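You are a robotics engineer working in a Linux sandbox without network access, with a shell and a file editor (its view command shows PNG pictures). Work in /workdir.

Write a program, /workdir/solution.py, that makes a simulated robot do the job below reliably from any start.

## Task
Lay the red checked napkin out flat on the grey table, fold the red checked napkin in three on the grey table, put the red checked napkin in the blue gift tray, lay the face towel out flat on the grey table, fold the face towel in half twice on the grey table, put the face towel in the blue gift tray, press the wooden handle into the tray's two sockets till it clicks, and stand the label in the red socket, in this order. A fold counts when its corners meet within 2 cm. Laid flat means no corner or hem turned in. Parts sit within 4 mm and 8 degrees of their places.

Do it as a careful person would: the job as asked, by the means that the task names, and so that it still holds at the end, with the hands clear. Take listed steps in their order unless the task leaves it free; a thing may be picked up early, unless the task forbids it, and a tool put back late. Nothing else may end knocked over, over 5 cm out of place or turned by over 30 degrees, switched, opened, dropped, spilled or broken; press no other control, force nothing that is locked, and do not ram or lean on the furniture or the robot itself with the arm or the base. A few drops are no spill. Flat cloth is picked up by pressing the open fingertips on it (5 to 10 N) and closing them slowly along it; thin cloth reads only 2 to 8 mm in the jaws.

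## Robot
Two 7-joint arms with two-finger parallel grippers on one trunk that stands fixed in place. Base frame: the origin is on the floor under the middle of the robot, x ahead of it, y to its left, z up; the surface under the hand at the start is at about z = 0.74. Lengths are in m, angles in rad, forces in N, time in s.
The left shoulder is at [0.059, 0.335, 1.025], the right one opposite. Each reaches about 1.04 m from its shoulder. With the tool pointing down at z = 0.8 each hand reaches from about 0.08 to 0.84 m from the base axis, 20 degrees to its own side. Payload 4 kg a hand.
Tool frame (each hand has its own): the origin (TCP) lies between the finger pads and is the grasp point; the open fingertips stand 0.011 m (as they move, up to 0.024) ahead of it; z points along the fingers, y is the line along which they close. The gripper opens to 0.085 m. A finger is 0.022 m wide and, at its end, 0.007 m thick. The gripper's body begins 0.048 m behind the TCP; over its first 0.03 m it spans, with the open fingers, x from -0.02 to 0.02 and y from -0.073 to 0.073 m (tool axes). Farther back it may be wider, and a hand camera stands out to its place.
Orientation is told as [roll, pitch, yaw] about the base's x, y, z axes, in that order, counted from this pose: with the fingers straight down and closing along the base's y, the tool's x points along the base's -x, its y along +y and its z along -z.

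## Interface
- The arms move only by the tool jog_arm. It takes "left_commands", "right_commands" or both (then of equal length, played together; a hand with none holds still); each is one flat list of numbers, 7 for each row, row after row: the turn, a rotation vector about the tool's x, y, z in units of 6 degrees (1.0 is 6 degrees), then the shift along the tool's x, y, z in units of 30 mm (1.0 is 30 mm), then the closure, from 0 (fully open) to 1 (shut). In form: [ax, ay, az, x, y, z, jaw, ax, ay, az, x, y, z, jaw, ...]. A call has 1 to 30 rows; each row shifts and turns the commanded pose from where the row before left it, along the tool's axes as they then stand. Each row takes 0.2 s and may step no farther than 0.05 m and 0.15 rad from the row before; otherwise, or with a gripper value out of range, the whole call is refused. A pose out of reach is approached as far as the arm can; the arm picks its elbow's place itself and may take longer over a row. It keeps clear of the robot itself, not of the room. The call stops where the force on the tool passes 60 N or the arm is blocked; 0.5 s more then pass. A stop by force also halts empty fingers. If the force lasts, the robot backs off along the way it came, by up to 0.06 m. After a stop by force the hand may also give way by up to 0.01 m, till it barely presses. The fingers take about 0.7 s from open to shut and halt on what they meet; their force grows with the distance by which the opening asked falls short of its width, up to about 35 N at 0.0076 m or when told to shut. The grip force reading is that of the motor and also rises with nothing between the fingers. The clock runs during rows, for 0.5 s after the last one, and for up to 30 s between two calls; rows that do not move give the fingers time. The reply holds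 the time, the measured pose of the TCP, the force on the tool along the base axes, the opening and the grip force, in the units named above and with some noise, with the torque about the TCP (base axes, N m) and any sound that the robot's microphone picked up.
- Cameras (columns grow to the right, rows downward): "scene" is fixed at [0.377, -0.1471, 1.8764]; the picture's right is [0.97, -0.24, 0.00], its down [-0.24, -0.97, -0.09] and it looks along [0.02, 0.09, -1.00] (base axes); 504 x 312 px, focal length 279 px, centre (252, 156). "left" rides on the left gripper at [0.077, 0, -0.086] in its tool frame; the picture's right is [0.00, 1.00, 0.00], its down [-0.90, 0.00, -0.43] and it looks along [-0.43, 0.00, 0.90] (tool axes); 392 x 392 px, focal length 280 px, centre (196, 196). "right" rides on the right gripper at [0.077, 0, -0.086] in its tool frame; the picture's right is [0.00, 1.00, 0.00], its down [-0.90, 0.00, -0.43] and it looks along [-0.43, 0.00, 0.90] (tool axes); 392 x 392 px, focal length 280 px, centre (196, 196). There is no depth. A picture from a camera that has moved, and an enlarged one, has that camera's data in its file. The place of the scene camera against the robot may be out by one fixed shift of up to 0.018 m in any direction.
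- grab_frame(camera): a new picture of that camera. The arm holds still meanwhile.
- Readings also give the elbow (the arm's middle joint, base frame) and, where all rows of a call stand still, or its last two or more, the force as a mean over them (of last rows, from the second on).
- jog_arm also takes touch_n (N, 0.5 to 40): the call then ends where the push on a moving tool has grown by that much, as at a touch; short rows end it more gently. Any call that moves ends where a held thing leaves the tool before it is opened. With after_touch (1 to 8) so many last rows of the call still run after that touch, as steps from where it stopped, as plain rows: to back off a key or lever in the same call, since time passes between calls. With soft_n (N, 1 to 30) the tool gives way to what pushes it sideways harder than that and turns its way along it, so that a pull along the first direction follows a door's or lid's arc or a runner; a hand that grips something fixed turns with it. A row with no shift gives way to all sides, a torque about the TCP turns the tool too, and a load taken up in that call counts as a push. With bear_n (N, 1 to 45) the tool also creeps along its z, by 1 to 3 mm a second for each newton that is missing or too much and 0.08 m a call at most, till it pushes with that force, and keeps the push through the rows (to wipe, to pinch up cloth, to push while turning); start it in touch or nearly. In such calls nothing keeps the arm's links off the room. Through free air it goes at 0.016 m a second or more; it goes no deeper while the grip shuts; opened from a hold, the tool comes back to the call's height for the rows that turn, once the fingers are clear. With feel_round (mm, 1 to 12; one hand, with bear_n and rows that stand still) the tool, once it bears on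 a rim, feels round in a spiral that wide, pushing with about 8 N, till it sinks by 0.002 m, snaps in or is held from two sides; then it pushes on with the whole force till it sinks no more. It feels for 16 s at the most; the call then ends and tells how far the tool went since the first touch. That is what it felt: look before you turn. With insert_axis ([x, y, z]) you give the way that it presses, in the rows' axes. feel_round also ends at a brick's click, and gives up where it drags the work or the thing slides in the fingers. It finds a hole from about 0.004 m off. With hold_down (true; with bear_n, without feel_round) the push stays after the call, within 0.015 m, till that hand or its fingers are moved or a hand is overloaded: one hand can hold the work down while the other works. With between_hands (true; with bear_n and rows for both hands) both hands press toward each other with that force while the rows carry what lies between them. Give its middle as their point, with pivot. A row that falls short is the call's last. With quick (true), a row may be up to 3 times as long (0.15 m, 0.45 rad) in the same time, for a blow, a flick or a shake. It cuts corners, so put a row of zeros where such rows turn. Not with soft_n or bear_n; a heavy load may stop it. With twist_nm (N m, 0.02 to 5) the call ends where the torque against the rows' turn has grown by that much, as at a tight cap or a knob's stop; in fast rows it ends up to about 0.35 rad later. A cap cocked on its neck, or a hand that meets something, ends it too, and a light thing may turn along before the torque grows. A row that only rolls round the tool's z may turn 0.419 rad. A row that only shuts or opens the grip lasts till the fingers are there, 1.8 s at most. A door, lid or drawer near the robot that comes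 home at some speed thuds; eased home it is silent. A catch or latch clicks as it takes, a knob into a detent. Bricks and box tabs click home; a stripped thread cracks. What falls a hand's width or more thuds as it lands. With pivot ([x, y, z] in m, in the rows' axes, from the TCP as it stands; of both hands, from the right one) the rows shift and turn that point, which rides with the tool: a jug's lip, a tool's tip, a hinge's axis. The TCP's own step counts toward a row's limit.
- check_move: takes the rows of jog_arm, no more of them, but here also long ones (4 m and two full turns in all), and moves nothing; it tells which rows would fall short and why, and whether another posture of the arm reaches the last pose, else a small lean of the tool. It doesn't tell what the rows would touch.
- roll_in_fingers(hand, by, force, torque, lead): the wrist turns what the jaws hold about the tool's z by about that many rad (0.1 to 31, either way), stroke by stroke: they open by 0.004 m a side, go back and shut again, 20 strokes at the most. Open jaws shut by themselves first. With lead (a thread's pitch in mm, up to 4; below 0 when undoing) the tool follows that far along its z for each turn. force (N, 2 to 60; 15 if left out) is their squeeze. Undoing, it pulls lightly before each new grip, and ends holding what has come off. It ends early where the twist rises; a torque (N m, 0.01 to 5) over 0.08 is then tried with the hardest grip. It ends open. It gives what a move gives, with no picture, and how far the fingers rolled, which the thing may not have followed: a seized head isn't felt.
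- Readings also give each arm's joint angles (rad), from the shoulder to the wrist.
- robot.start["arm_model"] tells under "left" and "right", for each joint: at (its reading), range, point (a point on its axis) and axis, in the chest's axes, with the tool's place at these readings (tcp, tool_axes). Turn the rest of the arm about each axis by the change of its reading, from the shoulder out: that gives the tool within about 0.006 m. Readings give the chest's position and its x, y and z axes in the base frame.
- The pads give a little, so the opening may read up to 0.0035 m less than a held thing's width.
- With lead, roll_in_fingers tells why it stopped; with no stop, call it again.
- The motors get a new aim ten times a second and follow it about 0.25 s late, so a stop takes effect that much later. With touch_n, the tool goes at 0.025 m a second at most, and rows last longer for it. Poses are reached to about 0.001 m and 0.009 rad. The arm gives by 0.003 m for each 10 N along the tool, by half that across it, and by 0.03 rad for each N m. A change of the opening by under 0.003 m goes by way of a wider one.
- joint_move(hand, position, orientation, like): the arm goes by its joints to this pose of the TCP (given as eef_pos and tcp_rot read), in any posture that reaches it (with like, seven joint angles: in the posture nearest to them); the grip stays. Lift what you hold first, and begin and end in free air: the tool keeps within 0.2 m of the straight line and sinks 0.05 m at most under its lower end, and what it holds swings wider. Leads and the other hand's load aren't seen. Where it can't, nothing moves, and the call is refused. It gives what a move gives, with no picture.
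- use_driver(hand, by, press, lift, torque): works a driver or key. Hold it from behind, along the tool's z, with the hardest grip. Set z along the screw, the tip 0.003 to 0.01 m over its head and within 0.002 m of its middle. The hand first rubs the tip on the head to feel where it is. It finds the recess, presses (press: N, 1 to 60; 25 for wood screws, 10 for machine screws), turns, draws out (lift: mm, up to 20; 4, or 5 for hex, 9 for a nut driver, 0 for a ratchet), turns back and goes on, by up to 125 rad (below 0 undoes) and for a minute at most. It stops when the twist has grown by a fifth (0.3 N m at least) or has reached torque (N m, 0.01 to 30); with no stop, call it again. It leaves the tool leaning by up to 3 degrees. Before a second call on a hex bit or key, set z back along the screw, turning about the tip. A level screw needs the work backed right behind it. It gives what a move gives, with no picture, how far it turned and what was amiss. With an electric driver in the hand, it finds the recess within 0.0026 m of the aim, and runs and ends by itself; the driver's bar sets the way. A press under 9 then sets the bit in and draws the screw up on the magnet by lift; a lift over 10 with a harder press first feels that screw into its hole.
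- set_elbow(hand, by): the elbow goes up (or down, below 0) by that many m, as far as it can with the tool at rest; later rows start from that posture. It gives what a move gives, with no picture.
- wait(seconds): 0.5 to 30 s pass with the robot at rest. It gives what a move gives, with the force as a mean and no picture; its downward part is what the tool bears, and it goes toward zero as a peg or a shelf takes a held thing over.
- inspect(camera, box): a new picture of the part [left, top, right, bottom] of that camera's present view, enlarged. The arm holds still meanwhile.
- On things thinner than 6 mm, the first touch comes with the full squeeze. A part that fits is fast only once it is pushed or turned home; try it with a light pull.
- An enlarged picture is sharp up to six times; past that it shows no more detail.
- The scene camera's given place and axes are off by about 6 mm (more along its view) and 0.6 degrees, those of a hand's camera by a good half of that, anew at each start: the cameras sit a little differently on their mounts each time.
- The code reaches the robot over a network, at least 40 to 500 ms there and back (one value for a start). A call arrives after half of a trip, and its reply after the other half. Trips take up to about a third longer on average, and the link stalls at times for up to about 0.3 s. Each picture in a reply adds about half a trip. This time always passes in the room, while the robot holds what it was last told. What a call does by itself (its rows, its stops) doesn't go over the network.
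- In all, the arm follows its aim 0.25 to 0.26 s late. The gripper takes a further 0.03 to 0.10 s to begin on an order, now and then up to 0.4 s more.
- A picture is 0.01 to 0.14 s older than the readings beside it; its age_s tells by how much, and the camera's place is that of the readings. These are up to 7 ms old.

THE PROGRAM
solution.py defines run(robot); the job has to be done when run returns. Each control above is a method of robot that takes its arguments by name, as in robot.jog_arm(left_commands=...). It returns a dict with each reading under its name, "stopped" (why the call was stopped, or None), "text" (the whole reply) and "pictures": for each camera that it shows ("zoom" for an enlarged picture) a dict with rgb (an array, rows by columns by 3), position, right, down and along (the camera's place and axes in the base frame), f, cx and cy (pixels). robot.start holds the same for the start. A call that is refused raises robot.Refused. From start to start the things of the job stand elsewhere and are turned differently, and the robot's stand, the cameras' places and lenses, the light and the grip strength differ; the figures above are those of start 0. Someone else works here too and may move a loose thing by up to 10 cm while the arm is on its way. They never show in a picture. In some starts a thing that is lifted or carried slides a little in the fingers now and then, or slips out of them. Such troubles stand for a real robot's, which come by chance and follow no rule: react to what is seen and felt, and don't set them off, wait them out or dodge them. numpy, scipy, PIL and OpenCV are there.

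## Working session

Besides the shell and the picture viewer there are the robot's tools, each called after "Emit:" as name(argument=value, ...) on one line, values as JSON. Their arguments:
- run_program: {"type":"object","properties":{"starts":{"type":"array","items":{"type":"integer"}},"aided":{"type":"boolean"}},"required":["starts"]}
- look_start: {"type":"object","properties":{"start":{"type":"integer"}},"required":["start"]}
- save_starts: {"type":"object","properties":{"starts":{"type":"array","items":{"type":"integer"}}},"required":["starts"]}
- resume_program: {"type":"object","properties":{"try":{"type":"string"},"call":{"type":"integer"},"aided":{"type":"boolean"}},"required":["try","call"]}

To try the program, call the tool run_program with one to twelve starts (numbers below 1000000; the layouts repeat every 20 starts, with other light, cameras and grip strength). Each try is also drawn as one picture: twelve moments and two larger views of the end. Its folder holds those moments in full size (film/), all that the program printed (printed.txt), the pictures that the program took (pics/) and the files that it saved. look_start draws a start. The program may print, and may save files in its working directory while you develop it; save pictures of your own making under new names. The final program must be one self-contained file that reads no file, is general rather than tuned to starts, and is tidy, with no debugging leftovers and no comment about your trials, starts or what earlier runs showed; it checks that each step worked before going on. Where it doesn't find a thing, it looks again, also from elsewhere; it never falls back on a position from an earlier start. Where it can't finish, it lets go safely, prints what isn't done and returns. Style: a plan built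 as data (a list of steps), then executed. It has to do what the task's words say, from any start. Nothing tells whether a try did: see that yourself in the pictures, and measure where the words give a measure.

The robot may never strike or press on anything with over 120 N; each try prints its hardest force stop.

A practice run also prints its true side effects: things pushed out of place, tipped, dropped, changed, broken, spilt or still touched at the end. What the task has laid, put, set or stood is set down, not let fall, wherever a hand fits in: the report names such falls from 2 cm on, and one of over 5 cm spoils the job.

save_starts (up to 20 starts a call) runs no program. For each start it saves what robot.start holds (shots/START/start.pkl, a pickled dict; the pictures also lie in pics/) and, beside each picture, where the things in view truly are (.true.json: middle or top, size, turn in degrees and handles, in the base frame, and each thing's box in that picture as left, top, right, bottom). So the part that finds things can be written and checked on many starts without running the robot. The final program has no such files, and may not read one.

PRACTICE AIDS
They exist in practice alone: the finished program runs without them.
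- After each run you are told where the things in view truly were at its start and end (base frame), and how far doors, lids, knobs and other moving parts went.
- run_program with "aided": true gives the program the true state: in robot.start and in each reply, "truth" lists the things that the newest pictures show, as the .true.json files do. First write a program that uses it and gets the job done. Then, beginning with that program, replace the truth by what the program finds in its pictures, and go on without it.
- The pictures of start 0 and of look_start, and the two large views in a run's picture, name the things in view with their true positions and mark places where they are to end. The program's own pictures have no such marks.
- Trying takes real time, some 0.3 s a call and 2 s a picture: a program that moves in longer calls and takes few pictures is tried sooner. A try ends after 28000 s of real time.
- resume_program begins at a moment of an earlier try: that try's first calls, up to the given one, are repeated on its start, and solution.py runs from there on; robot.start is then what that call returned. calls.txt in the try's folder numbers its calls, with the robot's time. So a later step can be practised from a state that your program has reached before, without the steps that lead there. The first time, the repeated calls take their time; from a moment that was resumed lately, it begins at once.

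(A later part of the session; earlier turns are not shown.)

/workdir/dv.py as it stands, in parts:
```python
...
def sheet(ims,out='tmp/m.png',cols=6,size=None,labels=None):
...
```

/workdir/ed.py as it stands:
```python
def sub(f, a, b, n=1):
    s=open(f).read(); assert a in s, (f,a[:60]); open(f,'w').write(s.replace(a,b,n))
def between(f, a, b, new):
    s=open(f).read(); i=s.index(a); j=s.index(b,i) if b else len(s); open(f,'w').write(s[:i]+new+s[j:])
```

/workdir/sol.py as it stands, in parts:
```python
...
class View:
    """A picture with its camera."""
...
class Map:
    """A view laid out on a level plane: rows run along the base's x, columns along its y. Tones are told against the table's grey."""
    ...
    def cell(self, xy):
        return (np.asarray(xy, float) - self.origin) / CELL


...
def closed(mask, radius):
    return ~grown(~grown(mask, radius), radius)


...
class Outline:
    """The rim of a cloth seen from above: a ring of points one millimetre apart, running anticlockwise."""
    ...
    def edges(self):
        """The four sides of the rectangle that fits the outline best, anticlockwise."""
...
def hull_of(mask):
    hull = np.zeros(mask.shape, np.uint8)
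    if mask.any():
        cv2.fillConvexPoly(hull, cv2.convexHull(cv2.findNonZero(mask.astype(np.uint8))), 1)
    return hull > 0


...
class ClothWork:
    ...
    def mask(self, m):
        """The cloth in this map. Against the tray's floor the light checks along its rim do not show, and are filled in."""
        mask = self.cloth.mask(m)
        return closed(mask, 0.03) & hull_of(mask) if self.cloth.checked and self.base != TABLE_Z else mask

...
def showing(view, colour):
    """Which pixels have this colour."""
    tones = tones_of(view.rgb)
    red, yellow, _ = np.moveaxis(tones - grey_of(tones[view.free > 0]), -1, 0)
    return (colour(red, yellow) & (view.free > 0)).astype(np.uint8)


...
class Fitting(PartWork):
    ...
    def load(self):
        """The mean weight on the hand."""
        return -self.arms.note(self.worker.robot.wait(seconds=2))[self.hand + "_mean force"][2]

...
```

Emit:
run_program(starts=[200,202,203,205,206,208,211,213,214,216,217,219])

```text
start 200: the program ran to its end; ended at 930 s after 516 calls; force stops 0; side effects: none; picture: runs/037_start200/film.png
truly, at the start (base frame, m): red checked napkin middle [0.412, 0.218, 0.767]; grey table top [0.605, -0.1, 0.74], turned -90.0 degrees; blue gift tray top [0.5, -0.415, 0.743], turned -90.0 degrees; face towel middle [0.636, 0.221, 0.76]; label middle [0.584, 0.062, 0.79], turned -76.0 degrees; tray handle middle [0.62, -0.093, 0.819], turned -76.0 degrees; woven table mat middle [0.394, 0.215, 0.741], turned -89.0 degrees; woven table mat middle [0.631, 0.247, 0.741], turned -86.0 degrees; trimmings holder middle [0.618, -0.068, 0.752], turned -76.0 degrees; gift tray middle [0.492, -0.415, 0.769], turned -90.0 degrees; woven caddy middle [0.84, 0.39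, 0.795], turned -86.0 degrees
truly, at the end (base frame, m): red checked napkin middle [0.48, -0.404, 0.747]; grey table top [0.605, -0.1, 0.74], turned -90.0 degrees; blue gift tray top [0.497, -0.413, 0.743], turned -91.0 degrees; face towel middle [0.515, -0.416, 0.76]; label middle [0.312, -0.411, 0.813], turned -91.0 degrees; tray handle middle [0.497, -0.413, 0.834], turned -91.0 degrees; gift tray middle [0.489, -0.413, 0.769], turned -91.0 degrees; woven table mat middle [0.394, 0.215, 0.741], turned -89.0 degrees; woven table mat middle [0.629, 0.25, 0.741], turned -85.0 degrees
7 s, done: bring the arms into their easy posture.
35 s, done: calibrate the left camera.
72 s, done: calibrate the right camera.
98 s, done: survey the table.
129 s, done: slide the holder out of the way.
326 s, done: lay the red checked napkin out flat.
364 s, done: fold the red checked napkin in three.
418 s, done: put the red checked napkin in the tray.
551 s, done: lay the face towel out flat.
575 s, done: fold the face towel in half.
603 s, done: fold the face towel in half again.
641 s, done: put the face towel in the tray.
679 s, done: slide the holder within reach.
741 s, done: press the wooden handle into the tray's sockets.
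787 s, could not stand the label in the red socket: the label slipped out of the fingers.
896 s, done: stand the label in the red socket.
923 s, done: slide the holder back to its place.
926 s, done: slide the mats back to their places.
930 s, done: take the hands clear.

start 202: the program ran to its end; ended at 2003 s after 1314 calls; force stops 0; side effects: none; picture: runs/037_start202/film.png
truly, at the start (base frame, m): red checked napkin middle [0.416, 0.217, 0.766]; grey table top [0.605, -0.1, 0.74], turned -90.0 degrees; blue gift tray top [0.5, -0.415, 0.743], turned -90.0 degrees; face towel middle [0.637, 0.221, 0.759]; label middle [0.664, 0.01, 0.79], turned -66.0 degrees; tray handle middle [0.725, -0.136, 0.819], turned -66.0 degrees; woven table mat middle [0.387, 0.156, 0.741], turned -88.0 degrees; gift tray middle [0.492, -0.415, 0.769], turned -90.0 degrees; woven table mat middle [0.649, 0.163, 0.741], turned -98.0 degrees
truly, at the end (base frame, m): red checked napkin middle [0.486, -0.412, 0.749]; grey table top [0.605, -0.1, 0.74], turned -90.0 degrees; blue gift tray top [0.499, -0.414, 0.743], turned -91.0 degrees; face towel middle [0.507, -0.417, 0.761]; label middle [0.409, -0.274, 0.743], turned 26.0 degrees; tray handle middle [0.499, -0.414, 0.834], turned -91.0 degrees; gift tray middle [0.491, -0.414, 0.769], turned -91.0 degrees; woven table mat middle [0.386, 0.156, 0.741], turned -88.0 degrees
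7 s, done: bring the arms into their easy posture.
34 s, done: calibrate the left camera.
73 s, done: calibrate the right camera.
100 s, done: survey the table.
130 s, done: slide the holder out of the way.
515 s, done: lay the red checked napkin out flat.
547 s, done: fold the red checked napkin in three.
594 s, done: put the red checked napkin in the tray.
741 s, done: lay the face towel out flat.
765 s, done: fold the face towel in half.
791 s, done: fold the face towel in half again.
827 s, done: put the face towel in the tray.
859 s, done: slide the holder within reach.
931 s, done: press the wooden handle into the tray's sockets.
973 s, could not stand the label in the red socket: the label slipped out of the fingers.
1102 s, could not stand the label in the red socket: the label is nowhere to be seen.
1238 s, could not stand the label in the red socket: the label is nowhere to be seen.
1328 s, could not stand the label in the red socket: the label is nowhere to be seen.
1503 s, could not stand the label in the red socket: the label is nowhere to be seen.
1588 s, could not stand the label in the red socket: the label is nowhere to be seen.
1685 s, could not stand the label in the red socket: the label is nowhere to be seen.
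1966 s, could not stand the label in the red socket: the label is not to be picked up again.
1996 s, done: slide the holder back to its place.
1999 s, done: slide the mats back to their places.
2003 s, done: take the hands clear.
Not done: stand the label in the red socket.

start 203: the program ran to its end; ended at 870 s after 491 calls; force stops 0; side effects: none; picture: runs/037_start203/film.png
truly, at the start (base frame, m): red checked napkin middle [0.412, 0.22, 0.768]; grey table top [0.605, -0.1, 0.74], turned -90.0 degrees; blue gift tray top [0.5, -0.415, 0.743], turned -90.0 degrees; face towel middle [0.638, 0.22, 0.76]; label middle [0.722, 0.054, 0.79], turned -98.0 degrees; tray handle middle [0.698, -0.103, 0.819], turned -98.0 degrees; woven table mat middle [0.396, 0.236, 0.741], turned -95.0 degrees; woven table mat middle [0.624, 0.253, 0.741], turned -88.0 degrees; gift tray middle [0.492, -0.415, 0.769], turned -90.0 degrees; trimmings holder middle [0.704, -0.079, 0.752], turned -98.0 degrees; woven caddy middle [0.84, 0.39, 0.795], turned -86.0 degrees
truly, at the end (base frame, m): red checked napkin middle [0.48, -0.414, 0.747]; grey table top [0.605, -0.1, 0.74], turned -90.0 degrees; blue gift tray top [0.497, -0.414, 0.743], turned -91.0 degrees; face towel middle [0.51, -0.415, 0.761]; label middle [0.313, -0.411, 0.813], turned -90.0 degrees; tray handle middle [0.497, -0.414, 0.834], turned -91.0 degrees; gift tray middle [0.489, -0.414, 0.769], turned -91.0 degrees; woven table mat middle [0.396, 0.236, 0.741], turned -95.0 degrees; woven table mat middle [0.62, 0.257, 0.741], turned -88.0 degrees
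6 s, done: bring the arms into their easy posture.
34 s, done: calibrate the left camera.
72 s, done: calibrate the right camera.
96 s, done: survey the table.
132 s, done: slide the holder out of the way.
410 s, done: lay the red checked napkin out flat.
441 s, done: fold the red checked napkin in three.
488 s, done: put the red checked napkin in the tray.
579 s, done: lay the face towel out flat.
603 s, done: fold the face towel in half.
629 s, done: fold the face towel in half again.
663 s, done: put the face towel in the tray.
695 s, done: slide the holder within reach.
755 s, done: press the wooden handle into the tray's sockets.
833 s, done: stand the label in the red socket.
863 s, done: slide the holder back to its place.
866 s, done: slide the mats back to their places.
870 s, done: take the hands clear.

start 205: the program ran to its end; ended at 1385 s after 672 calls; force stops 0; side effects: none; picture: runs/037_start205/film.png
truly, at the start (base frame, m): red checked napkin middle [0.413, 0.225, 0.768]; grey table top [0.605, -0.1, 0.74], turned -90.0 degrees; blue gift tray top [0.5, -0.415, 0.743], turned -90.0 degrees; face towel middle [0.636, 0.222, 0.76]; label middle [0.663, 0.043, 0.79], turned -114.0 degrees; tray handle middle [0.597, -0.102, 0.819], turned -114.0 degrees; gift tray middle [0.492, -0.415, 0.769], turned -90.0 degrees; trimmings holder middle [0.609, -0.081, 0.752], turned -114.0 degrees; woven table mat middle [0.383, 0.155, 0.741], turned -89.0 degrees; woven table mat middle [0.595, 0.257, 0.741], turned -91.0 degrees
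truly, at the end (base frame, m): red checked napkin middle [0.489, -0.401, 0.747]; grey table top [0.605, -0.1, 0.74], turned -90.0 degrees; blue gift tray top [0.5, -0.412, 0.743], turned -91.0 degrees; face towel middle [0.507, -0.415, 0.758]; label middle [0.316, -0.41, 0.813], turned -91.0 degrees; tray handle middle [0.5, -0.412, 0.834], turned -91.0 degrees; gift tray middle [0.492, -0.412, 0.769], turned -91.0 degrees; woven table mat middle [0.586, 0.265, 0.741], turned -92.0 degrees; woven table mat middle [0.382, 0.157, 0.741], turned -88.0 degrees
7 s, done: bring the arms into their easy posture.
42 s, done: calibrate the left camera.
85 s, done: calibrate the right camera.
118 s, done: survey the table.
166 s, done: slide the holder out of the way.
408 s, done: lay the red checked napkin out flat.
446 s, done: fold the red checked napkin in three.
514 s, done: put the red checked napkin in the tray.
690 s, done: lay the face towel out flat.
719 s, done: fold the face towel in half.
749 s, could not fold the face towel in half again: the top layer of the face towel falls short.
1036 s, done: lay the face towel out flat.
1064 s, done: fold the face towel in half.
1095 s, done: fold the face towel in half again.
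1136 s, done: put the face towel in the tray.
1174 s, done: slide the holder within reach.
1268 s, done: press the wooden handle into the tray's sockets.
1340 s, done: stand the label in the red socket.
1375 s, done: slide the holder back to its place.
1379 s, done: slide the mats back to their places.
1384 s, done: take the hands clear.

start 206: the program ran to its end; ended at 1811 s after 978 calls; force stops 0; side effects: none; picture: runs/037_start206/film.png
truly, at the start (base frame, m): red checked napkin middle [0.411, 0.219, 0.767]; grey table top [0.605, -0.1, 0.74], turned -90.0 degrees; blue gift tray top [0.5, -0.415, 0.743], turned -90.0 degrees; face towel middle [0.637, 0.22, 0.759]; label middle [0.555, 0.065, 0.79], turned -82.0 degrees; tray handle middle [0.575, -0.092, 0.819], turned -82.0 degrees; woven table mat middle [0.396, 0.118, 0.741], turned -82.0 degrees; woven table mat middle [0.654, 0.216, 0.741], turned -93.0 degrees; trimmings holder middle [0.575, -0.068, 0.752], turned -82.0 degrees; gift tray middle [0.492, -0.415, 0.769], turned -90.0 degrees
truly, at the end (base frame, m): red checked napkin middle [0.482, -0.399, 0.748]; grey table top [0.605, -0.1, 0.74], turned -90.0 degrees; blue gift tray top [0.497, -0.409, 0.743], turned -91.0 degrees; face towel middle [0.508, -0.412, 0.76]; label middle [0.313, -0.405, 0.813], turned -93.0 degrees; tray handle middle [0.497, -0.409, 0.834], turned -91.0 degrees; gift tray middle [0.489, -0.409, 0.769], turned -91.0 degrees; woven table mat middle [0.397, 0.115, 0.741], turned -82.0 degrees
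7 s, done: bring the arms into their easy posture.
35 s, done: calibrate the left camera.
74 s, done: calibrate the right camera.
103 s, done: survey the table.
134 s, done: slide the holder out of the way.
415 s, done: lay the red checked napkin out flat.
447 s, done: fold the red checked napkin in three.
492 s, could not put the red checked napkin in the tray: the corners of the red checked napkin do not meet.
1146 s, done: lay the red checked napkin out flat.
1178 s, done: fold the red checked napkin in three.
1227 s, done: put the red checked napkin in the tray.
1371 s, done: lay the face towel out flat.
1396 s, could not fold the face towel in half: the top layer of the face towel falls short.
1517 s, done: lay the face towel out flat.
1542 s, done: fold the face towel in half.
1568 s, done: fold the face towel in half again.
1603 s, done: put the face towel in the tray.
1637 s, done: slide the holder within reach.
1698 s, done: press the wooden handle into the tray's sockets.
1763 s, done: stand the label in the red socket.
1791 s, done: slide the holder back to its place.
1807 s, done: slide the mats back to their places.
1811 s, done: take the hands clear.

start 208: the program ran to its end; ended at 1257 s after 680 calls; force stops 0; side effects: none; picture: runs/037_start208/film.png
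truly, at the start (base frame, m): red checked napkin middle [0.41, 0.219, 0.767]; grey table top [0.605, -0.1, 0.74], turned -90.0 degrees; blue gift tray top [0.5, -0.415, 0.743], turned -90.0 degrees; face towel middle [0.633, 0.223, 0.759]; label middle [0.602, 0.057, 0.79], turned -70.0 degrees; tray handle middle [0.654, -0.093, 0.819], turned -70.0 degrees; woven table mat middle [0.401, 0.2, 0.741], turned -88.0 degrees; gift tray middle [0.492, -0.415, 0.769], turned -90.0 degrees; woven table mat middle [0.661, 0.234, 0.741], turned -92.0 degrees; trimmings holder middle [0.649, -0.069, 0.752], turned -70.0 degrees
truly, at the end (base frame, m): red checked napkin middle [0.484, -0.413, 0.746]; grey table top [0.605, -0.1, 0.74], turned -90.0 degrees; blue gift tray top [0.499, -0.414, 0.743], turned -91.0 degrees; face towel middle [0.528, -0.418, 0.76]; label middle [0.314, -0.411, 0.813], turned -91.0 degrees; tray handle middle [0.499, -0.414, 0.834], turned -90.0 degrees; gift tray middle [0.491, -0.413, 0.769], turned -91.0 degrees; woven table mat middle [0.401, 0.2, 0.741], turned -88.0 degrees; woven table mat middle [0.661, 0.232, 0.741], turned -92.0 degrees
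7 s, done: bring the arms into their easy posture.
37 s, done: calibrate the left camera.
74 s, done: calibrate the right camera.
98 s, done: survey the table.
127 s, done: slide the holder out of the way.
393 s, done: lay the red checked napkin out flat.
426 s, could not fold the red checked napkin in three: the corners of the red checked napkin do not meet.
776 s, done: lay the red checked napkin out flat.
809 s, done: fold the red checked napkin in three.
859 s, done: put the red checked napkin in the tray.
969 s, done: lay the face towel out flat.
993 s, done: fold the face towel in half.
1021 s, done: fold the face towel in half again.
1057 s, done: put the face towel in the tray.
1088 s, done: slide the holder within reach.
1152 s, done: press the wooden handle into the tray's sockets.
1220 s, done: stand the label in the red socket.
1249 s, done: slide the holder back to its place.
1253 s, done: slide the mats back to their places.
1257 s, done: take the hands clear.

start 211: the program ran to its end; ended at 1357 s after 730 calls; force stops 0; side effects: none; picture: runs/037_start211/film.png
truly, at the start (base frame, m): red checked napkin middle [0.412, 0.22, 0.769]; grey table top [0.605, -0.1, 0.74], turned -90.0 degrees; blue gift tray top [0.5, -0.415, 0.743], turned -90.0 degrees; face towel middle [0.636, 0.224, 0.762]; label middle [0.628, 0.027, 0.79], turned -95.0 degrees; tray handle middle [0.611, -0.131, 0.819], turned -95.0 degrees; woven table mat middle [0.393, 0.189, 0.741], turned -97.0 degrees; woven table mat middle [0.618, 0.228, 0.741], turned -86.0 degrees; trimmings holder middle [0.616, -0.107, 0.752], turned -95.0 degrees; gift tray middle [0.492, -0.415, 0.769], turned -90.0 degrees; woven caddy middle [0.84, 0.39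, 0.795], turned -86.0 degrees
truly, at the end (base frame, m): red checked napkin middle [0.482, -0.419, 0.747]; grey table top [0.605, -0.1, 0.74], turned -90.0 degrees; blue gift tray top [0.5, -0.418, 0.743], turned -90.0 degrees; face towel middle [0.51, -0.424, 0.76]; label middle [0.316, -0.417, 0.814], turned -89.0 degrees; tray handle middle [0.5, -0.418, 0.834], turned -90.0 degrees; gift tray middle [0.492, -0.418, 0.769], turned -90.0 degrees; woven table mat middle [0.392, 0.195, 0.741], turned -95.0 degrees; woven table mat middle [0.601, 0.243, 0.741], turned -79.0 degrees
6 s, done: bring the arms into their easy posture.
37 s, done: calibrate the left camera.
77 s, done: calibrate the right camera.
106 s, done: survey the table.
136 s, done: slide the holder out of the way.
579 s, done: lay the red checked napkin out flat.
613 s, done: fold the red checked napkin in three.
662 s, done: put the red checked napkin in the tray.
824 s, done: lay the face towel out flat.
850 s, done: fold the face towel in half.
878 s, could not fold the face towel in half again: the top layer of the face towel falls short.
1084 s, done: lay the face towel out flat.
1111 s, done: fold the face towel in half.
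1139 s, done: fold the face towel in half again.
1175 s, done: put the face towel in the tray.
1208 s, done: slide the holder within reach.
1280 s, done: press the wooden handle into the tray's sockets.
1345 s, done: stand the label in the red socket.
1349 s, done: slide the holder back to its place.
1352 s, done: slide the mats back to their places.
1357 s, done: take the hands clear.

start 213: the program ran to its end; ended at 1384 s after 687 calls; force stops 0; side effects: none; picture: runs/037_start213/film.png
truly, at the start (base frame, m): red checked napkin middle [0.414, 0.22, 0.769]; grey table top [0.605, -0.1, 0.74], turned -90.0 degrees; blue gift tray top [0.5, -0.415, 0.743], turned -90.0 degrees; face towel middle [0.635, 0.224, 0.761]; label middle [0.607, 0.05, 0.79], turned -109.0 degrees; tray handle middle [0.553, -0.099, 0.819], turned -109.0 degrees; trimmings holder middle [0.564, -0.078, 0.752], turned -109.0 degrees; woven table mat middle [0.393, 0.195, 0.741], turned -89.0 degrees; gift tray middle [0.492, -0.415, 0.769], turned -90.0 degrees; woven table mat middle [0.62, 0.202, 0.741], turned -85.0 degrees
truly, at the end (base frame, m): red checked napkin middle [0.49, -0.409, 0.747]; grey table top [0.605, -0.1, 0.74], turned -90.0 degrees; blue gift tray top [0.503, -0.413, 0.743], turned -91.0 degrees; face towel middle [0.513, -0.411, 0.76]; label middle [0.317, -0.41, 0.813], turned -90.0 degrees; tray handle middle [0.503, -0.413, 0.834], turned -91.0 degrees; gift tray middle [0.495, -0.412, 0.769], turned -91.0 degrees; woven table mat middle [0.393, 0.195, 0.741], turned -89.0 degrees; woven table mat middle [0.62, 0.204, 0.741], turned -85.0 degrees
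7 s, done: bring the arms into their easy posture.
42 s, done: calibrate the left camera.
89 s, done: calibrate the right camera.
121 s, done: survey the table.
155 s, done: slide the holder out of the way.
293 s, done: lay the red checked napkin out flat.
331 s, done: fold the red checked napkin in three.
392 s, done: put the red checked napkin in the tray.
579 s, done: lay the face towel out flat.
608 s, could not fold the face towel in half: the top layer of the face towel falls short.
1051 s, done: lay the face towel out flat.
1080 s, done: fold the face towel in half.
1110 s, done: fold the face towel in half again.
1155 s, done: put the face towel in the tray.
1193 s, done: slide the holder within reach.
1268 s, done: press the wooden handle into the tray's sockets.
1341 s, done: stand the label in the red socket.
1374 s, done: slide the holder back to its place.
1379 s, done: slide the mats back to their places.
1384 s, done: take the hands clear.

start 214: the program ran to its end; ended at 1445 s after 712 calls; force stops 0; side effects: none; picture: runs/037_start214/film.png
truly, at the start (base frame, m): red checked napkin middle [0.419, 0.216, 0.768]; grey table top [0.605, -0.1, 0.74], turned -90.0 degrees; blue gift tray top [0.5, -0.415, 0.743], turned -90.0 degrees; face towel middle [0.636, 0.22, 0.761]; label middle [0.701, 0.039, 0.79], turned -80.0 degrees; tray handle middle [0.726, -0.118, 0.819], turned -80.0 degrees; woven table mat middle [0.402, 0.222, 0.741], turned -93.0 degrees; woven table mat middle [0.649, 0.208, 0.741], turned -77.0 degrees; gift tray middle [0.492, -0.415, 0.769], turned -90.0 degrees; trimmings holder middle [0.725, -0.094, 0.752], turned -80.0 degrees; woven caddy middle [0.84, 0.39, 0.795], turned -86.0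 degrees
truly, at the end (base frame, m): red checked napkin middle [0.483, -0.413, 0.747]; grey table top [0.605, -0.1, 0.74], turned -90.0 degrees; blue gift tray top [0.497, -0.409, 0.743], turned -91.0 degrees; face towel middle [0.508, -0.412, 0.758]; label middle [0.312, -0.404, 0.813], turned -90.0 degrees; tray handle middle [0.497, -0.409, 0.834], turned -91.0 degrees; gift tray middle [0.489, -0.409, 0.769], turned -91.0 degrees; woven table mat middle [0.402, 0.222, 0.741], turned -93.0 degrees
7 s, done: bring the arms into their easy posture.
40 s, done: calibrate the left camera.
84 s, done: calibrate the right camera.
111 s, done: survey the table.
144 s, done: slide the holder out of the way.
593 s, done: lay the red checked napkin out flat.
629 s, done: fold the red checked napkin in three.
677 s, could not put the red checked napkin in the tray: the corners of the red checked napkin do not meet.
914 s, done: lay the red checked napkin out flat.
952 s, done: fold the red checked napkin in three.
1007 s, done: put the red checked napkin in the tray.
1120 s, done: lay the face towel out flat.
1146 s, done: fold the face towel in half.
1175 s, done: fold the face towel in half again.
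1214 s, done: put the face towel in the tray.
1252 s, done: slide the holder within reach.
1320 s, done: press the wooden handle into the tray's sockets.
1389 s, done: stand the label in the red socket.
1421 s, done: slide the holder back to its place.
1440 s, done: slide the mats back to their places.
1444 s, done: take the hands clear.

start 216: the program ran to its end; ended at 1993 s after 935 calls; force stops 0; side effects: none; picture: runs/037_start216/film.png
truly, at the start (base frame, m): red checked napkin middle [0.412, 0.22, 0.766]; grey table top [0.605, -0.1, 0.74], turned -90.0 degrees; blue gift tray top [0.5, -0.415, 0.743], turned -90.0 degrees; face towel middle [0.631, 0.221, 0.759]; label middle [0.577, 0.041, 0.79], turned -99.0 degrees; tray handle middle [0.55, -0.116, 0.819], turned -99.0 degrees; woven table mat middle [0.411, 0.194, 0.741], turned -89.0 degrees; woven table mat middle [0.662, 0.226, 0.741], turned -94.0 degrees; trimmings holder middle [0.557, -0.093, 0.752], turned -99.0 degrees; gift tray middle [0.492, -0.415, 0.769], turned -90.0 degrees
truly, at the end (base frame, m): red checked napkin middle [0.477, -0.399, 0.747]; grey table top [0.605, -0.1, 0.74], turned -90.0 degrees; blue gift tray top [0.498, -0.413, 0.743], turned -91.0 degrees; face towel middle [0.507, -0.413, 0.76]; label middle [0.313, -0.411, 0.813], turned -90.0 degrees; tray handle middle [0.498, -0.413, 0.834], turned -91.0 degrees; gift tray middle [0.49, -0.413, 0.769], turned -91.0 degrees; woven table mat middle [0.411, 0.194, 0.741], turned -89.0 degrees
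7 s, done: bring the arms into their easy posture.
42 s, done: calibrate the left camera.
87 s, done: calibrate the right camera.
115 s, done: survey the table.
159 s, done: slide the holder out of the way.
667 s, done: lay the red checked napkin out flat.
705 s, could not fold the red checked napkin in three: the corners of the red checked napkin do not meet.
1347 s, done: lay the red checked napkin out flat.
1385 s, done: fold the red checked napkin in three.
1442 s, done: put the red checked napkin in the tray.
1561 s, done: lay the face towel out flat.
1589 s, done: fold the face towel in half.
1620 s, done: fold the face towel in half again.
1661 s, done: put the face towel in the tray.
1703 s, done: slide the holder within reach.
1775 s, done: press the wooden handle into the tray's sockets.
1826 s, could not stand the label in the red socket: the label slipped out of the fingers.
1949 s, done: stand the label in the red socket.
1984 s, done: slide the holder back to its place.
1988 s, done: slide the mats back to their places.
1993 s, done: take the hands clear.

start 217: the program ran to its end; ended at 2046 s after 962 calls; force stops 0; side effects: none; picture: runs/037_start217/film.png
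truly, at the start (base frame, m): red checked napkin middle [0.412, 0.218, 0.77]; grey table top [0.605, -0.1, 0.74], turned -90.0 degrees; blue gift tray top [0.5, -0.415, 0.743], turned -90.0 degrees; face towel middle [0.635, 0.224, 0.761]; label middle [0.631, 0.037, 0.79], turned -100.0 degrees; tray handle middle [0.602, -0.119, 0.819], turned -100.0 degrees; woven table mat middle [0.406, 0.152, 0.741], turned -89.0 degrees; woven table mat middle [0.628, 0.195, 0.741], turned -97.0 degrees; gift tray middle [0.492, -0.415, 0.769], turned -90.0 degrees; trimmings holder middle [0.609, -0.096, 0.752], turned -100.0 degrees
truly, at the end (base frame, m): red checked napkin middle [0.464, -0.42, 0.746]; grey table top [0.605, -0.1, 0.74], turned -90.0 degrees; blue gift tray top [0.498, -0.413, 0.743], turned -91.0 degrees; face towel middle [0.506, -0.416, 0.758]; label middle [0.312, -0.411, 0.813], turned -91.0 degrees; tray handle middle [0.498, -0.413, 0.834], turned -91.0 degrees; gift tray middle [0.49, -0.413, 0.769], turned -91.0 degrees; woven table mat middle [0.405, 0.153, 0.741], turned -88.0 degrees; woven table mat middle [0.627, 0.197, 0.741], turned -97.0 degrees
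8 s, done: bring the arms into their easy posture.
43 s, done: calibrate the left camera.
91 s, done: calibrate the right camera.
125 s, done: survey the table.
157 s, done: slide the holder out of the way.
1062 s, done: lay the red checked napkin out flat.
1100 s, done: fold the red checked napkin in three.
1154 s, done: put the red checked napkin in the tray.
1496 s, done: lay the face towel out flat.
1523 s, done: fold the face towel in half.
1553 s, done: fold the face towel in half again.
1588 s, could not put the face towel in the tray: the top layer of the face towel falls short.
1720 s, done: lay the face towel out flat.
1748 s, done: fold the face towel in half.
1778 s, done: fold the face towel in half again.
1819 s, done: put the face towel in the tray.
1856 s, done: slide the holder within reach.
1929 s, done: press the wooden handle into the tray's sockets.
2003 s, done: stand the label in the red socket.
2036 s, done: slide the holder back to its place.
2040 s, done: slide the mats back to their places.
2046 s, done: take the hands clear.

start 219: the program ran to its end; ended at 3067 s after 1697 calls; force stops 0; side effects: none; picture: runs/037_start219/film.png
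truly, at the start (base frame, m): red checked napkin middle [0.41, 0.221, 0.767]; grey table top [0.605, -0.1, 0.74], turned -90.0 degrees; blue gift tray top [0.5, -0.415, 0.743], turned -90.0 degrees; face towel middle [0.635, 0.224, 0.761]; label middle [0.732, 0.036, 0.79], turned -93.0 degrees; tray handle middle [0.72, -0.122, 0.819], turned -93.0 degrees; woven table mat middle [0.407, 0.258, 0.741], turned -88.0 degrees; gift tray middle [0.492, -0.415, 0.769], turned -90.0 degrees; woven table mat middle [0.634, 0.204, 0.741], turned -96.0 degrees; trimmings holder middle [0.724, -0.098, 0.752], turned -93.0 degrees
truly, at the end (base frame, m): red checked napkin middle [0.443, -0.08, 0.754]; grey table top [0.605, -0.1, 0.74], turned -90.0 degrees; blue gift tray top [0.5, -0.415, 0.743], turned -90.0 degrees; face towel middle [0.635, 0.224, 0.761]; label middle [0.736, 0.04, 0.79], turned -88.0 degrees; tray handle middle [0.73, -0.122, 0.818], turned -93.0 degrees; gift tray middle [0.492, -0.415, 0.769], turned -90.0 degrees; woven table mat middle [0.407, 0.258, 0.741], turned -88.0 degrees; woven table mat middle [0.634, 0.204, 0.741], turned -96.0 degrees
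6 s, done: bring the arms into their easy posture.
35 s, done: calibrate the left camera.
74 s, done: calibrate the right camera.
96 s, done: survey the table.
124 s, done: slide the holder out of the way.
866 s, done: lay the red checked napkin out flat.
898 s, could not fold the red checked napkin in three: the corners of the red checked napkin do not meet.
1951 s, done: lay the red checked napkin out flat.
1983 s, could not fold the red checked napkin in three: the corners of the red checked napkin do not meet.
2257 s, done: lay the red checked napkin out flat.
2289 s, could not fold the red checked napkin in three: the corners of the red checked napkin do not meet.
2897 s, done: lay the red checked napkin out flat.
2930 s, could not fold the red checked napkin in three: the corners of the red checked napkin do not meet.
3030 s, could not lay the red checked napkin out flat: the red checked napkin does not come to lie flat.
3060 s, done: slide the holder back to its place.
3063 s, done: slide the mats back to their places.
3067 s, done: take the hands clear.
Not done: lay the red checked napkin out flat; fold the red checked napkin in three; put the red checked napkin in the tray; lay the face towel out flat; fold the face towel in half; fold the face towel in half again; put the face towel in the tray; slide the holder within reach; press the wooden handle into the tray's sockets; stand the label in the red socket.
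```

```bash
cd /workdir; ls runs/037_start219/pics | head -8; ls runs/037_start219/pics | wc -l; cat runs/037_start219/pics/$(ls runs/037_start219/pics | grep zoom.json | head -1); head -5 runs/037_start219/calls.txt; ls runs/037_start219/film; cat dv.py | head -40
```

```text
000_left.json
000_left.png
000_right.json
000_right.png
000_scene.json
000_scene.png
008_left.json
008_left.png
500
{"position": [0.5016, -0.2358, 1.2451], "right": [1.0, -0.0004, -0.0011], "down": [0.0002, -0.9027, 0.4304], "along": [-0.0012, -0.4304, -0.9027], "f": 414.8, "cx": 199.0, "cy": 233.7, "age_s": 0.038}1 0.8 s jog_arm
2 3.1 s joint_move
3 3.9 s jog_arm
4 6.0 s joint_move
5 8.8 s jog_arm
00_0s.png
01_89s.png
02_150s.png
03_297s.png
04_468s.png
05_818s.png
06_1014s.png
07_1383s.png
08_1707s.png
09_2329s.png
10_2719s.png
11_3067s.png
import sys,glob,pickle,numpy as np,cv2
from PIL import Image, ImageDraw
def load(f): return pickle.load(open(f,'rb'))
def sheet(ims,out='tmp/m.png',cols=6,size=None,labels=None):
    ims=[Image.fromarray(np.asarray(i).astype(np.uint8)).convert('RGB') for i in ims]
    if size: ims=[im.resize((size,int(im.height*size/im.width)),Image.LANCZOS) for im in ims]
    w=max(i.width for i in ims);h=max(i.height for i in ims); cols=min(cols,len(ims))
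    W=Image.new('RGB',(w*cols,h*((len(ims)+cols-1)//cols)))
    for k,im in enumerate(ims):
        W.paste(im,((k%cols)*w,(k//cols)*h))
        if labels:
            d=ImageDraw.Draw(W); d.rectangle([(k%cols)*w,(k//cols)*h,(k%cols)*w+6*len(labels[k])+4,(k//cols)*h+12],fill=(0,0,0)); d.text(((k%cols)*w+2,(k//cols)*h),labels[k],fill=(255,255,255))
    W.save(out)
def lab(f): return f.split('/')[-2].split('start')[-1]+'/'+f.split('/')[-1][:-4]
if __name__=='__main__':
    fs=sys.argv[3:]
    sheet([load(f)[0]['rgb'] if f.endswith('pkl') else np.array(Image.open(f).convert('RGB')) for f in fs],cols=int(sys.argv[1]),size=int(sys.argv[2]),labels=[lab(f.replace('/pics','')) for f in fs])
```

```bash
cd /workdir && cat > pv.py <<'E'
import glob,json,re,os,numpy as np
from PIL import Image
from sol import *
from dv import sheet
def calls(d): return {int(l.split()[0]):(float(l.split()[1]),l.split()[3]) for l in open(d+'/calls.txt')}
def pics(d):
    c=calls(d); out=[]
    for f in glob.glob(d+'/pics/*.png'):
        n=int(os.path.basename(f).split('_')[0])
        if n: out.append((n,c[n][0],f))
    return sorted(out)
def view(f):
    p=json.load(open(f[:-3]+'json')); p['rgb']=np.array(Image.open(f).convert('RGB')); return View(p)
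def events(d): return [(float(m[1]),m[2]) for m in re.finditer(r'(\d+) s, (.*)',open(d+'/printed.txt').read())]
def overlay(v,mask,z,scale=1.5,fill=False):
    mk=(lambda m:(lambda k:closed(k,0.03)&hull_of(k))(mask(m))) if fill else mask
    m=Map(v,z,(0.28,0.75),(-0.56,0.12)); o=Outline(m,mk(m)); lo,hi=o.ring.min(0)-0.045,o.ring.max(0)+0.045
    m=Map(v,z,(lo[0],hi[0]),(lo[1],hi[1])); o=Outline(m,mk(m))
    im=np.clip(m.rgb,0,255).astype(np.uint8); im=cv2.resize(im,None,fx=scale,fy=scale,interpolation=cv2.INTER_CUBIC)
    for p in o.ring[::2]: cv2.circle(im,tuple(int(round((x+0.5)*scale-0.5)) for x in m.cell(p)[::-1]),0,(0,0,0))
    b=int(30*scale); return im[b:-b,b:-b],o
E
cat > t45.py <<'E'
from pv import *
ims=[];labs=[]
for k in (200,202,203,205,206,208,211,213,214,216,217,219):
    d=f'runs/037_start{k}'; P=pics(d); print(k,len(P),P[-1][:2])
    for t,e in events(d):
        if 'napkin in three' in e:
            c=[p for p in P if t-3<p[1]<t+0.6 and 'zoom' in p[2]]
            if not c: continue
            im,o=overlay(view(c[-1][2]),napkin_mask,0.746); E=o.edges()
            ims.append(np.rot90(im)); labs.append(f"{k} {'BAD' if 'could' in e else 'ok'} "+' '.join('%.0f'%(x*1000) for x in sorted(e.length for e in E))+' f%.0f'%(1000*max(e.fault for e in E)))
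sheet(ims,cols=9,labels=labs)
E
python3 t45.py
```

```text
Traceback (most recent call last):
  File "/workdir/t45.py", line 4, in <module>
    d=f'runs/037_start{k}'; P=pics(d); print(k,len(P),P[-1][:2])
                              ~~~~^^^
  File "/workdir/pv.py", line 10, in pics
    if n: out.append((n,c[n][0],f))
                        ~^^^
KeyError: 528
```

View /workdir/tmp/m.png

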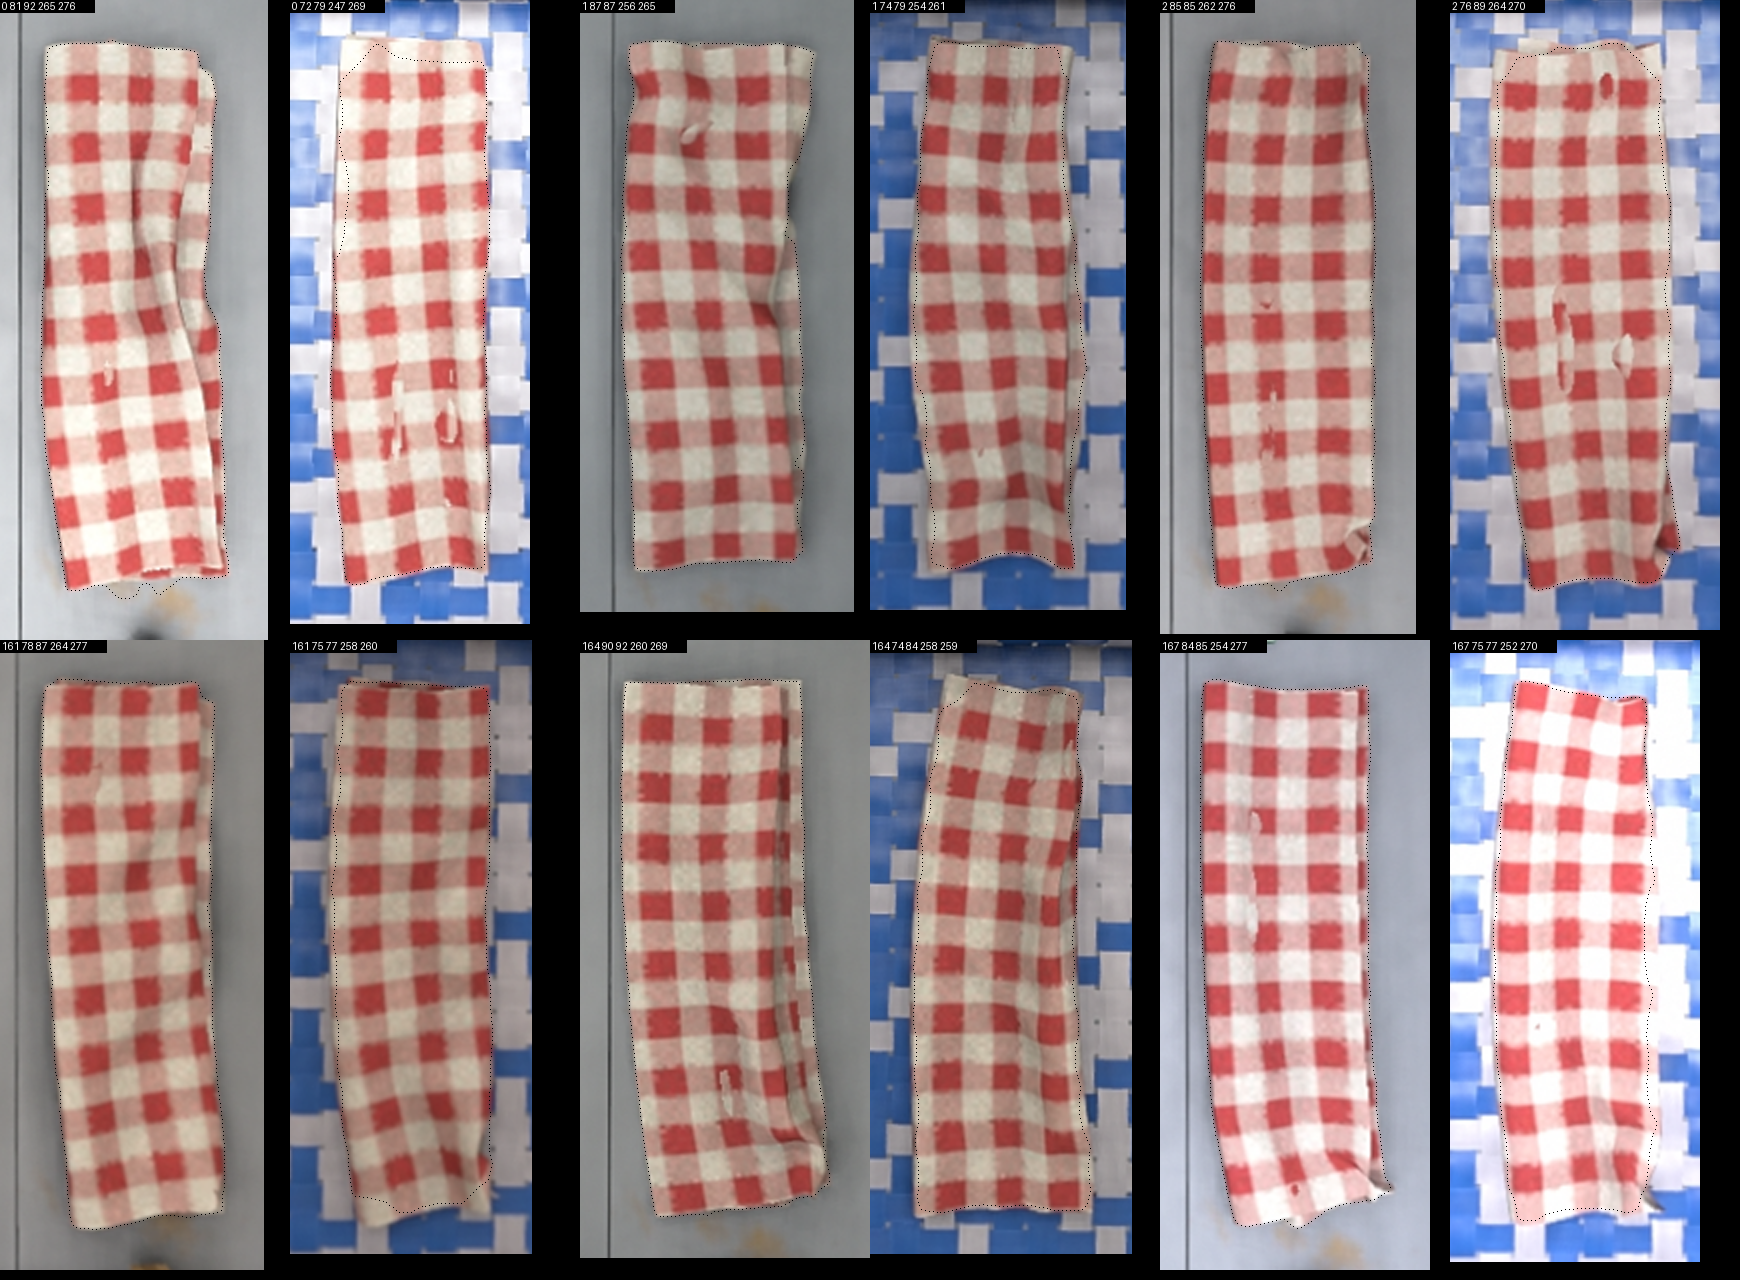

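```bash
cd /workdir && python3 - <<'E'
from ed import *
between('pv.py','def pics(d):','def view(f):','''def pics(d):
    c=[(n,t) for n,(t,w) in sorted(calls(d).items()) if w in('grab_frame','inspect')]
    fs=sorted((int(os.path.basename(f).split('_')[0]),f) for f in glob.glob(d+'/pics/*.png')); fs=[f for n,f in fs if n]
    assert len(c)==len(fs),(len(c),len(fs))
    return [(n,t,f) for (n,t),f in zip(c,fs)]
''')
E
rm tmp/m.png; python3 t45.py
```

```text
200 119 (513, 926.0)
202 462 (1311, 1998.7)
203 107 (488, 866.2)
205 121 (669, 1379.5)
206 176 (975, 1806.7)
208 134 (677, 1253.0)
211 135 (727, 1352.5)
213 127 (684, 1379.1)
214 139 (709, 1439.8)
216 179 (932, 1988.0)
217 174 (959, 2040.7)
219 247 (1694, 3062.7)
```

View /workdir/tmp/m.png

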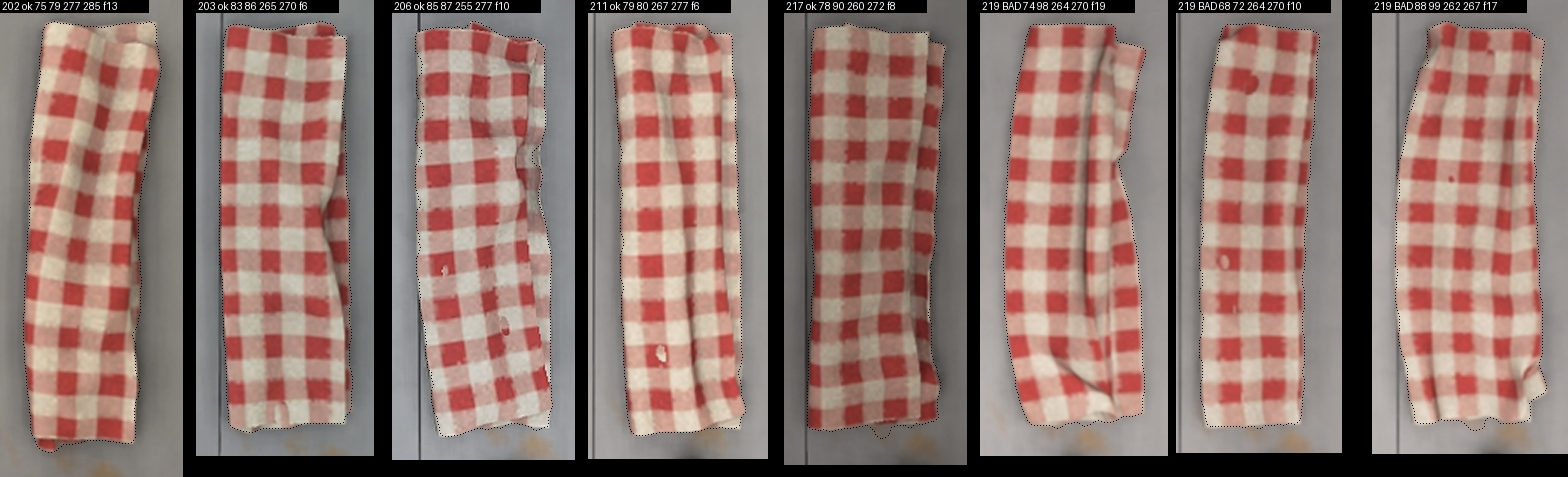

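```bash
cd /workdir && cat > t45.py <<'E'
from pv import *
import sys
ims=[];labs=[]
R=sys.argv[1]
for d in sorted(glob.glob(f'runs/{R}_start*')):
    k=d[-3:]; P=pics(d)
    for t,e in events(d):
        tray='napkin in the tray' in e
        if 'napkin in three' in e or tray:
            c=[p for p in P if p[1]>t-0.6 and 'zoom' in p[2]][:1]
            if tray and 'done' in e: c=[p for p in P if p[1]<t-0.6 and 'zoom' in p[2]][-1:]
            if not c: continue
            try: im,o=overlay(view(c[-1][2]),napkin_mask,0.746,1.3,tray)
            except Exception as x: print(k,e,x); continue
            E=o.edges()
            ims.append(np.rot90(im) if im.shape[0]<im.shape[1] else im); labs.append(f"{k}{'BAD' if 'could' in e else 'ok'} "+' '.join('%.0f'%(x*1000) for x in sorted(e.length for e in E))+' %.0f'%(1000*max(e.fault for e in E)))
sheet([i[:410,:160] for i in ims],cols=11,labels=labs)
E
python3 t45.py 037
```

```text
(no output)
```

View /workdir/tmp/m.png

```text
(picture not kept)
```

```bash
cd /workdir && cat > t46.py <<'E'
from pv import *
P=[p for p in pics('runs/037_start202') if 973<p[1]<1030][:12]
ims=[];labs=[]
for n,t,f in P[:6]:
    v=view(f); ims.append(v.rgb); labs.append('%s %.0f'%(os.path.basename(f),t))
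for n,t,f in P[:6]:
    v=view(f); im=v.rgb*0.3; im[showing(v,is_card)>0]=(255,255,255); im[showing(v,is_stick)>0]=(255,128,0); ims.append(im); labs.append('')
sheet(ims,out='tmp/m2.png',cols=6,size=300,labels=labs)
E
python3 t46.py
```

```text
(no output)
```

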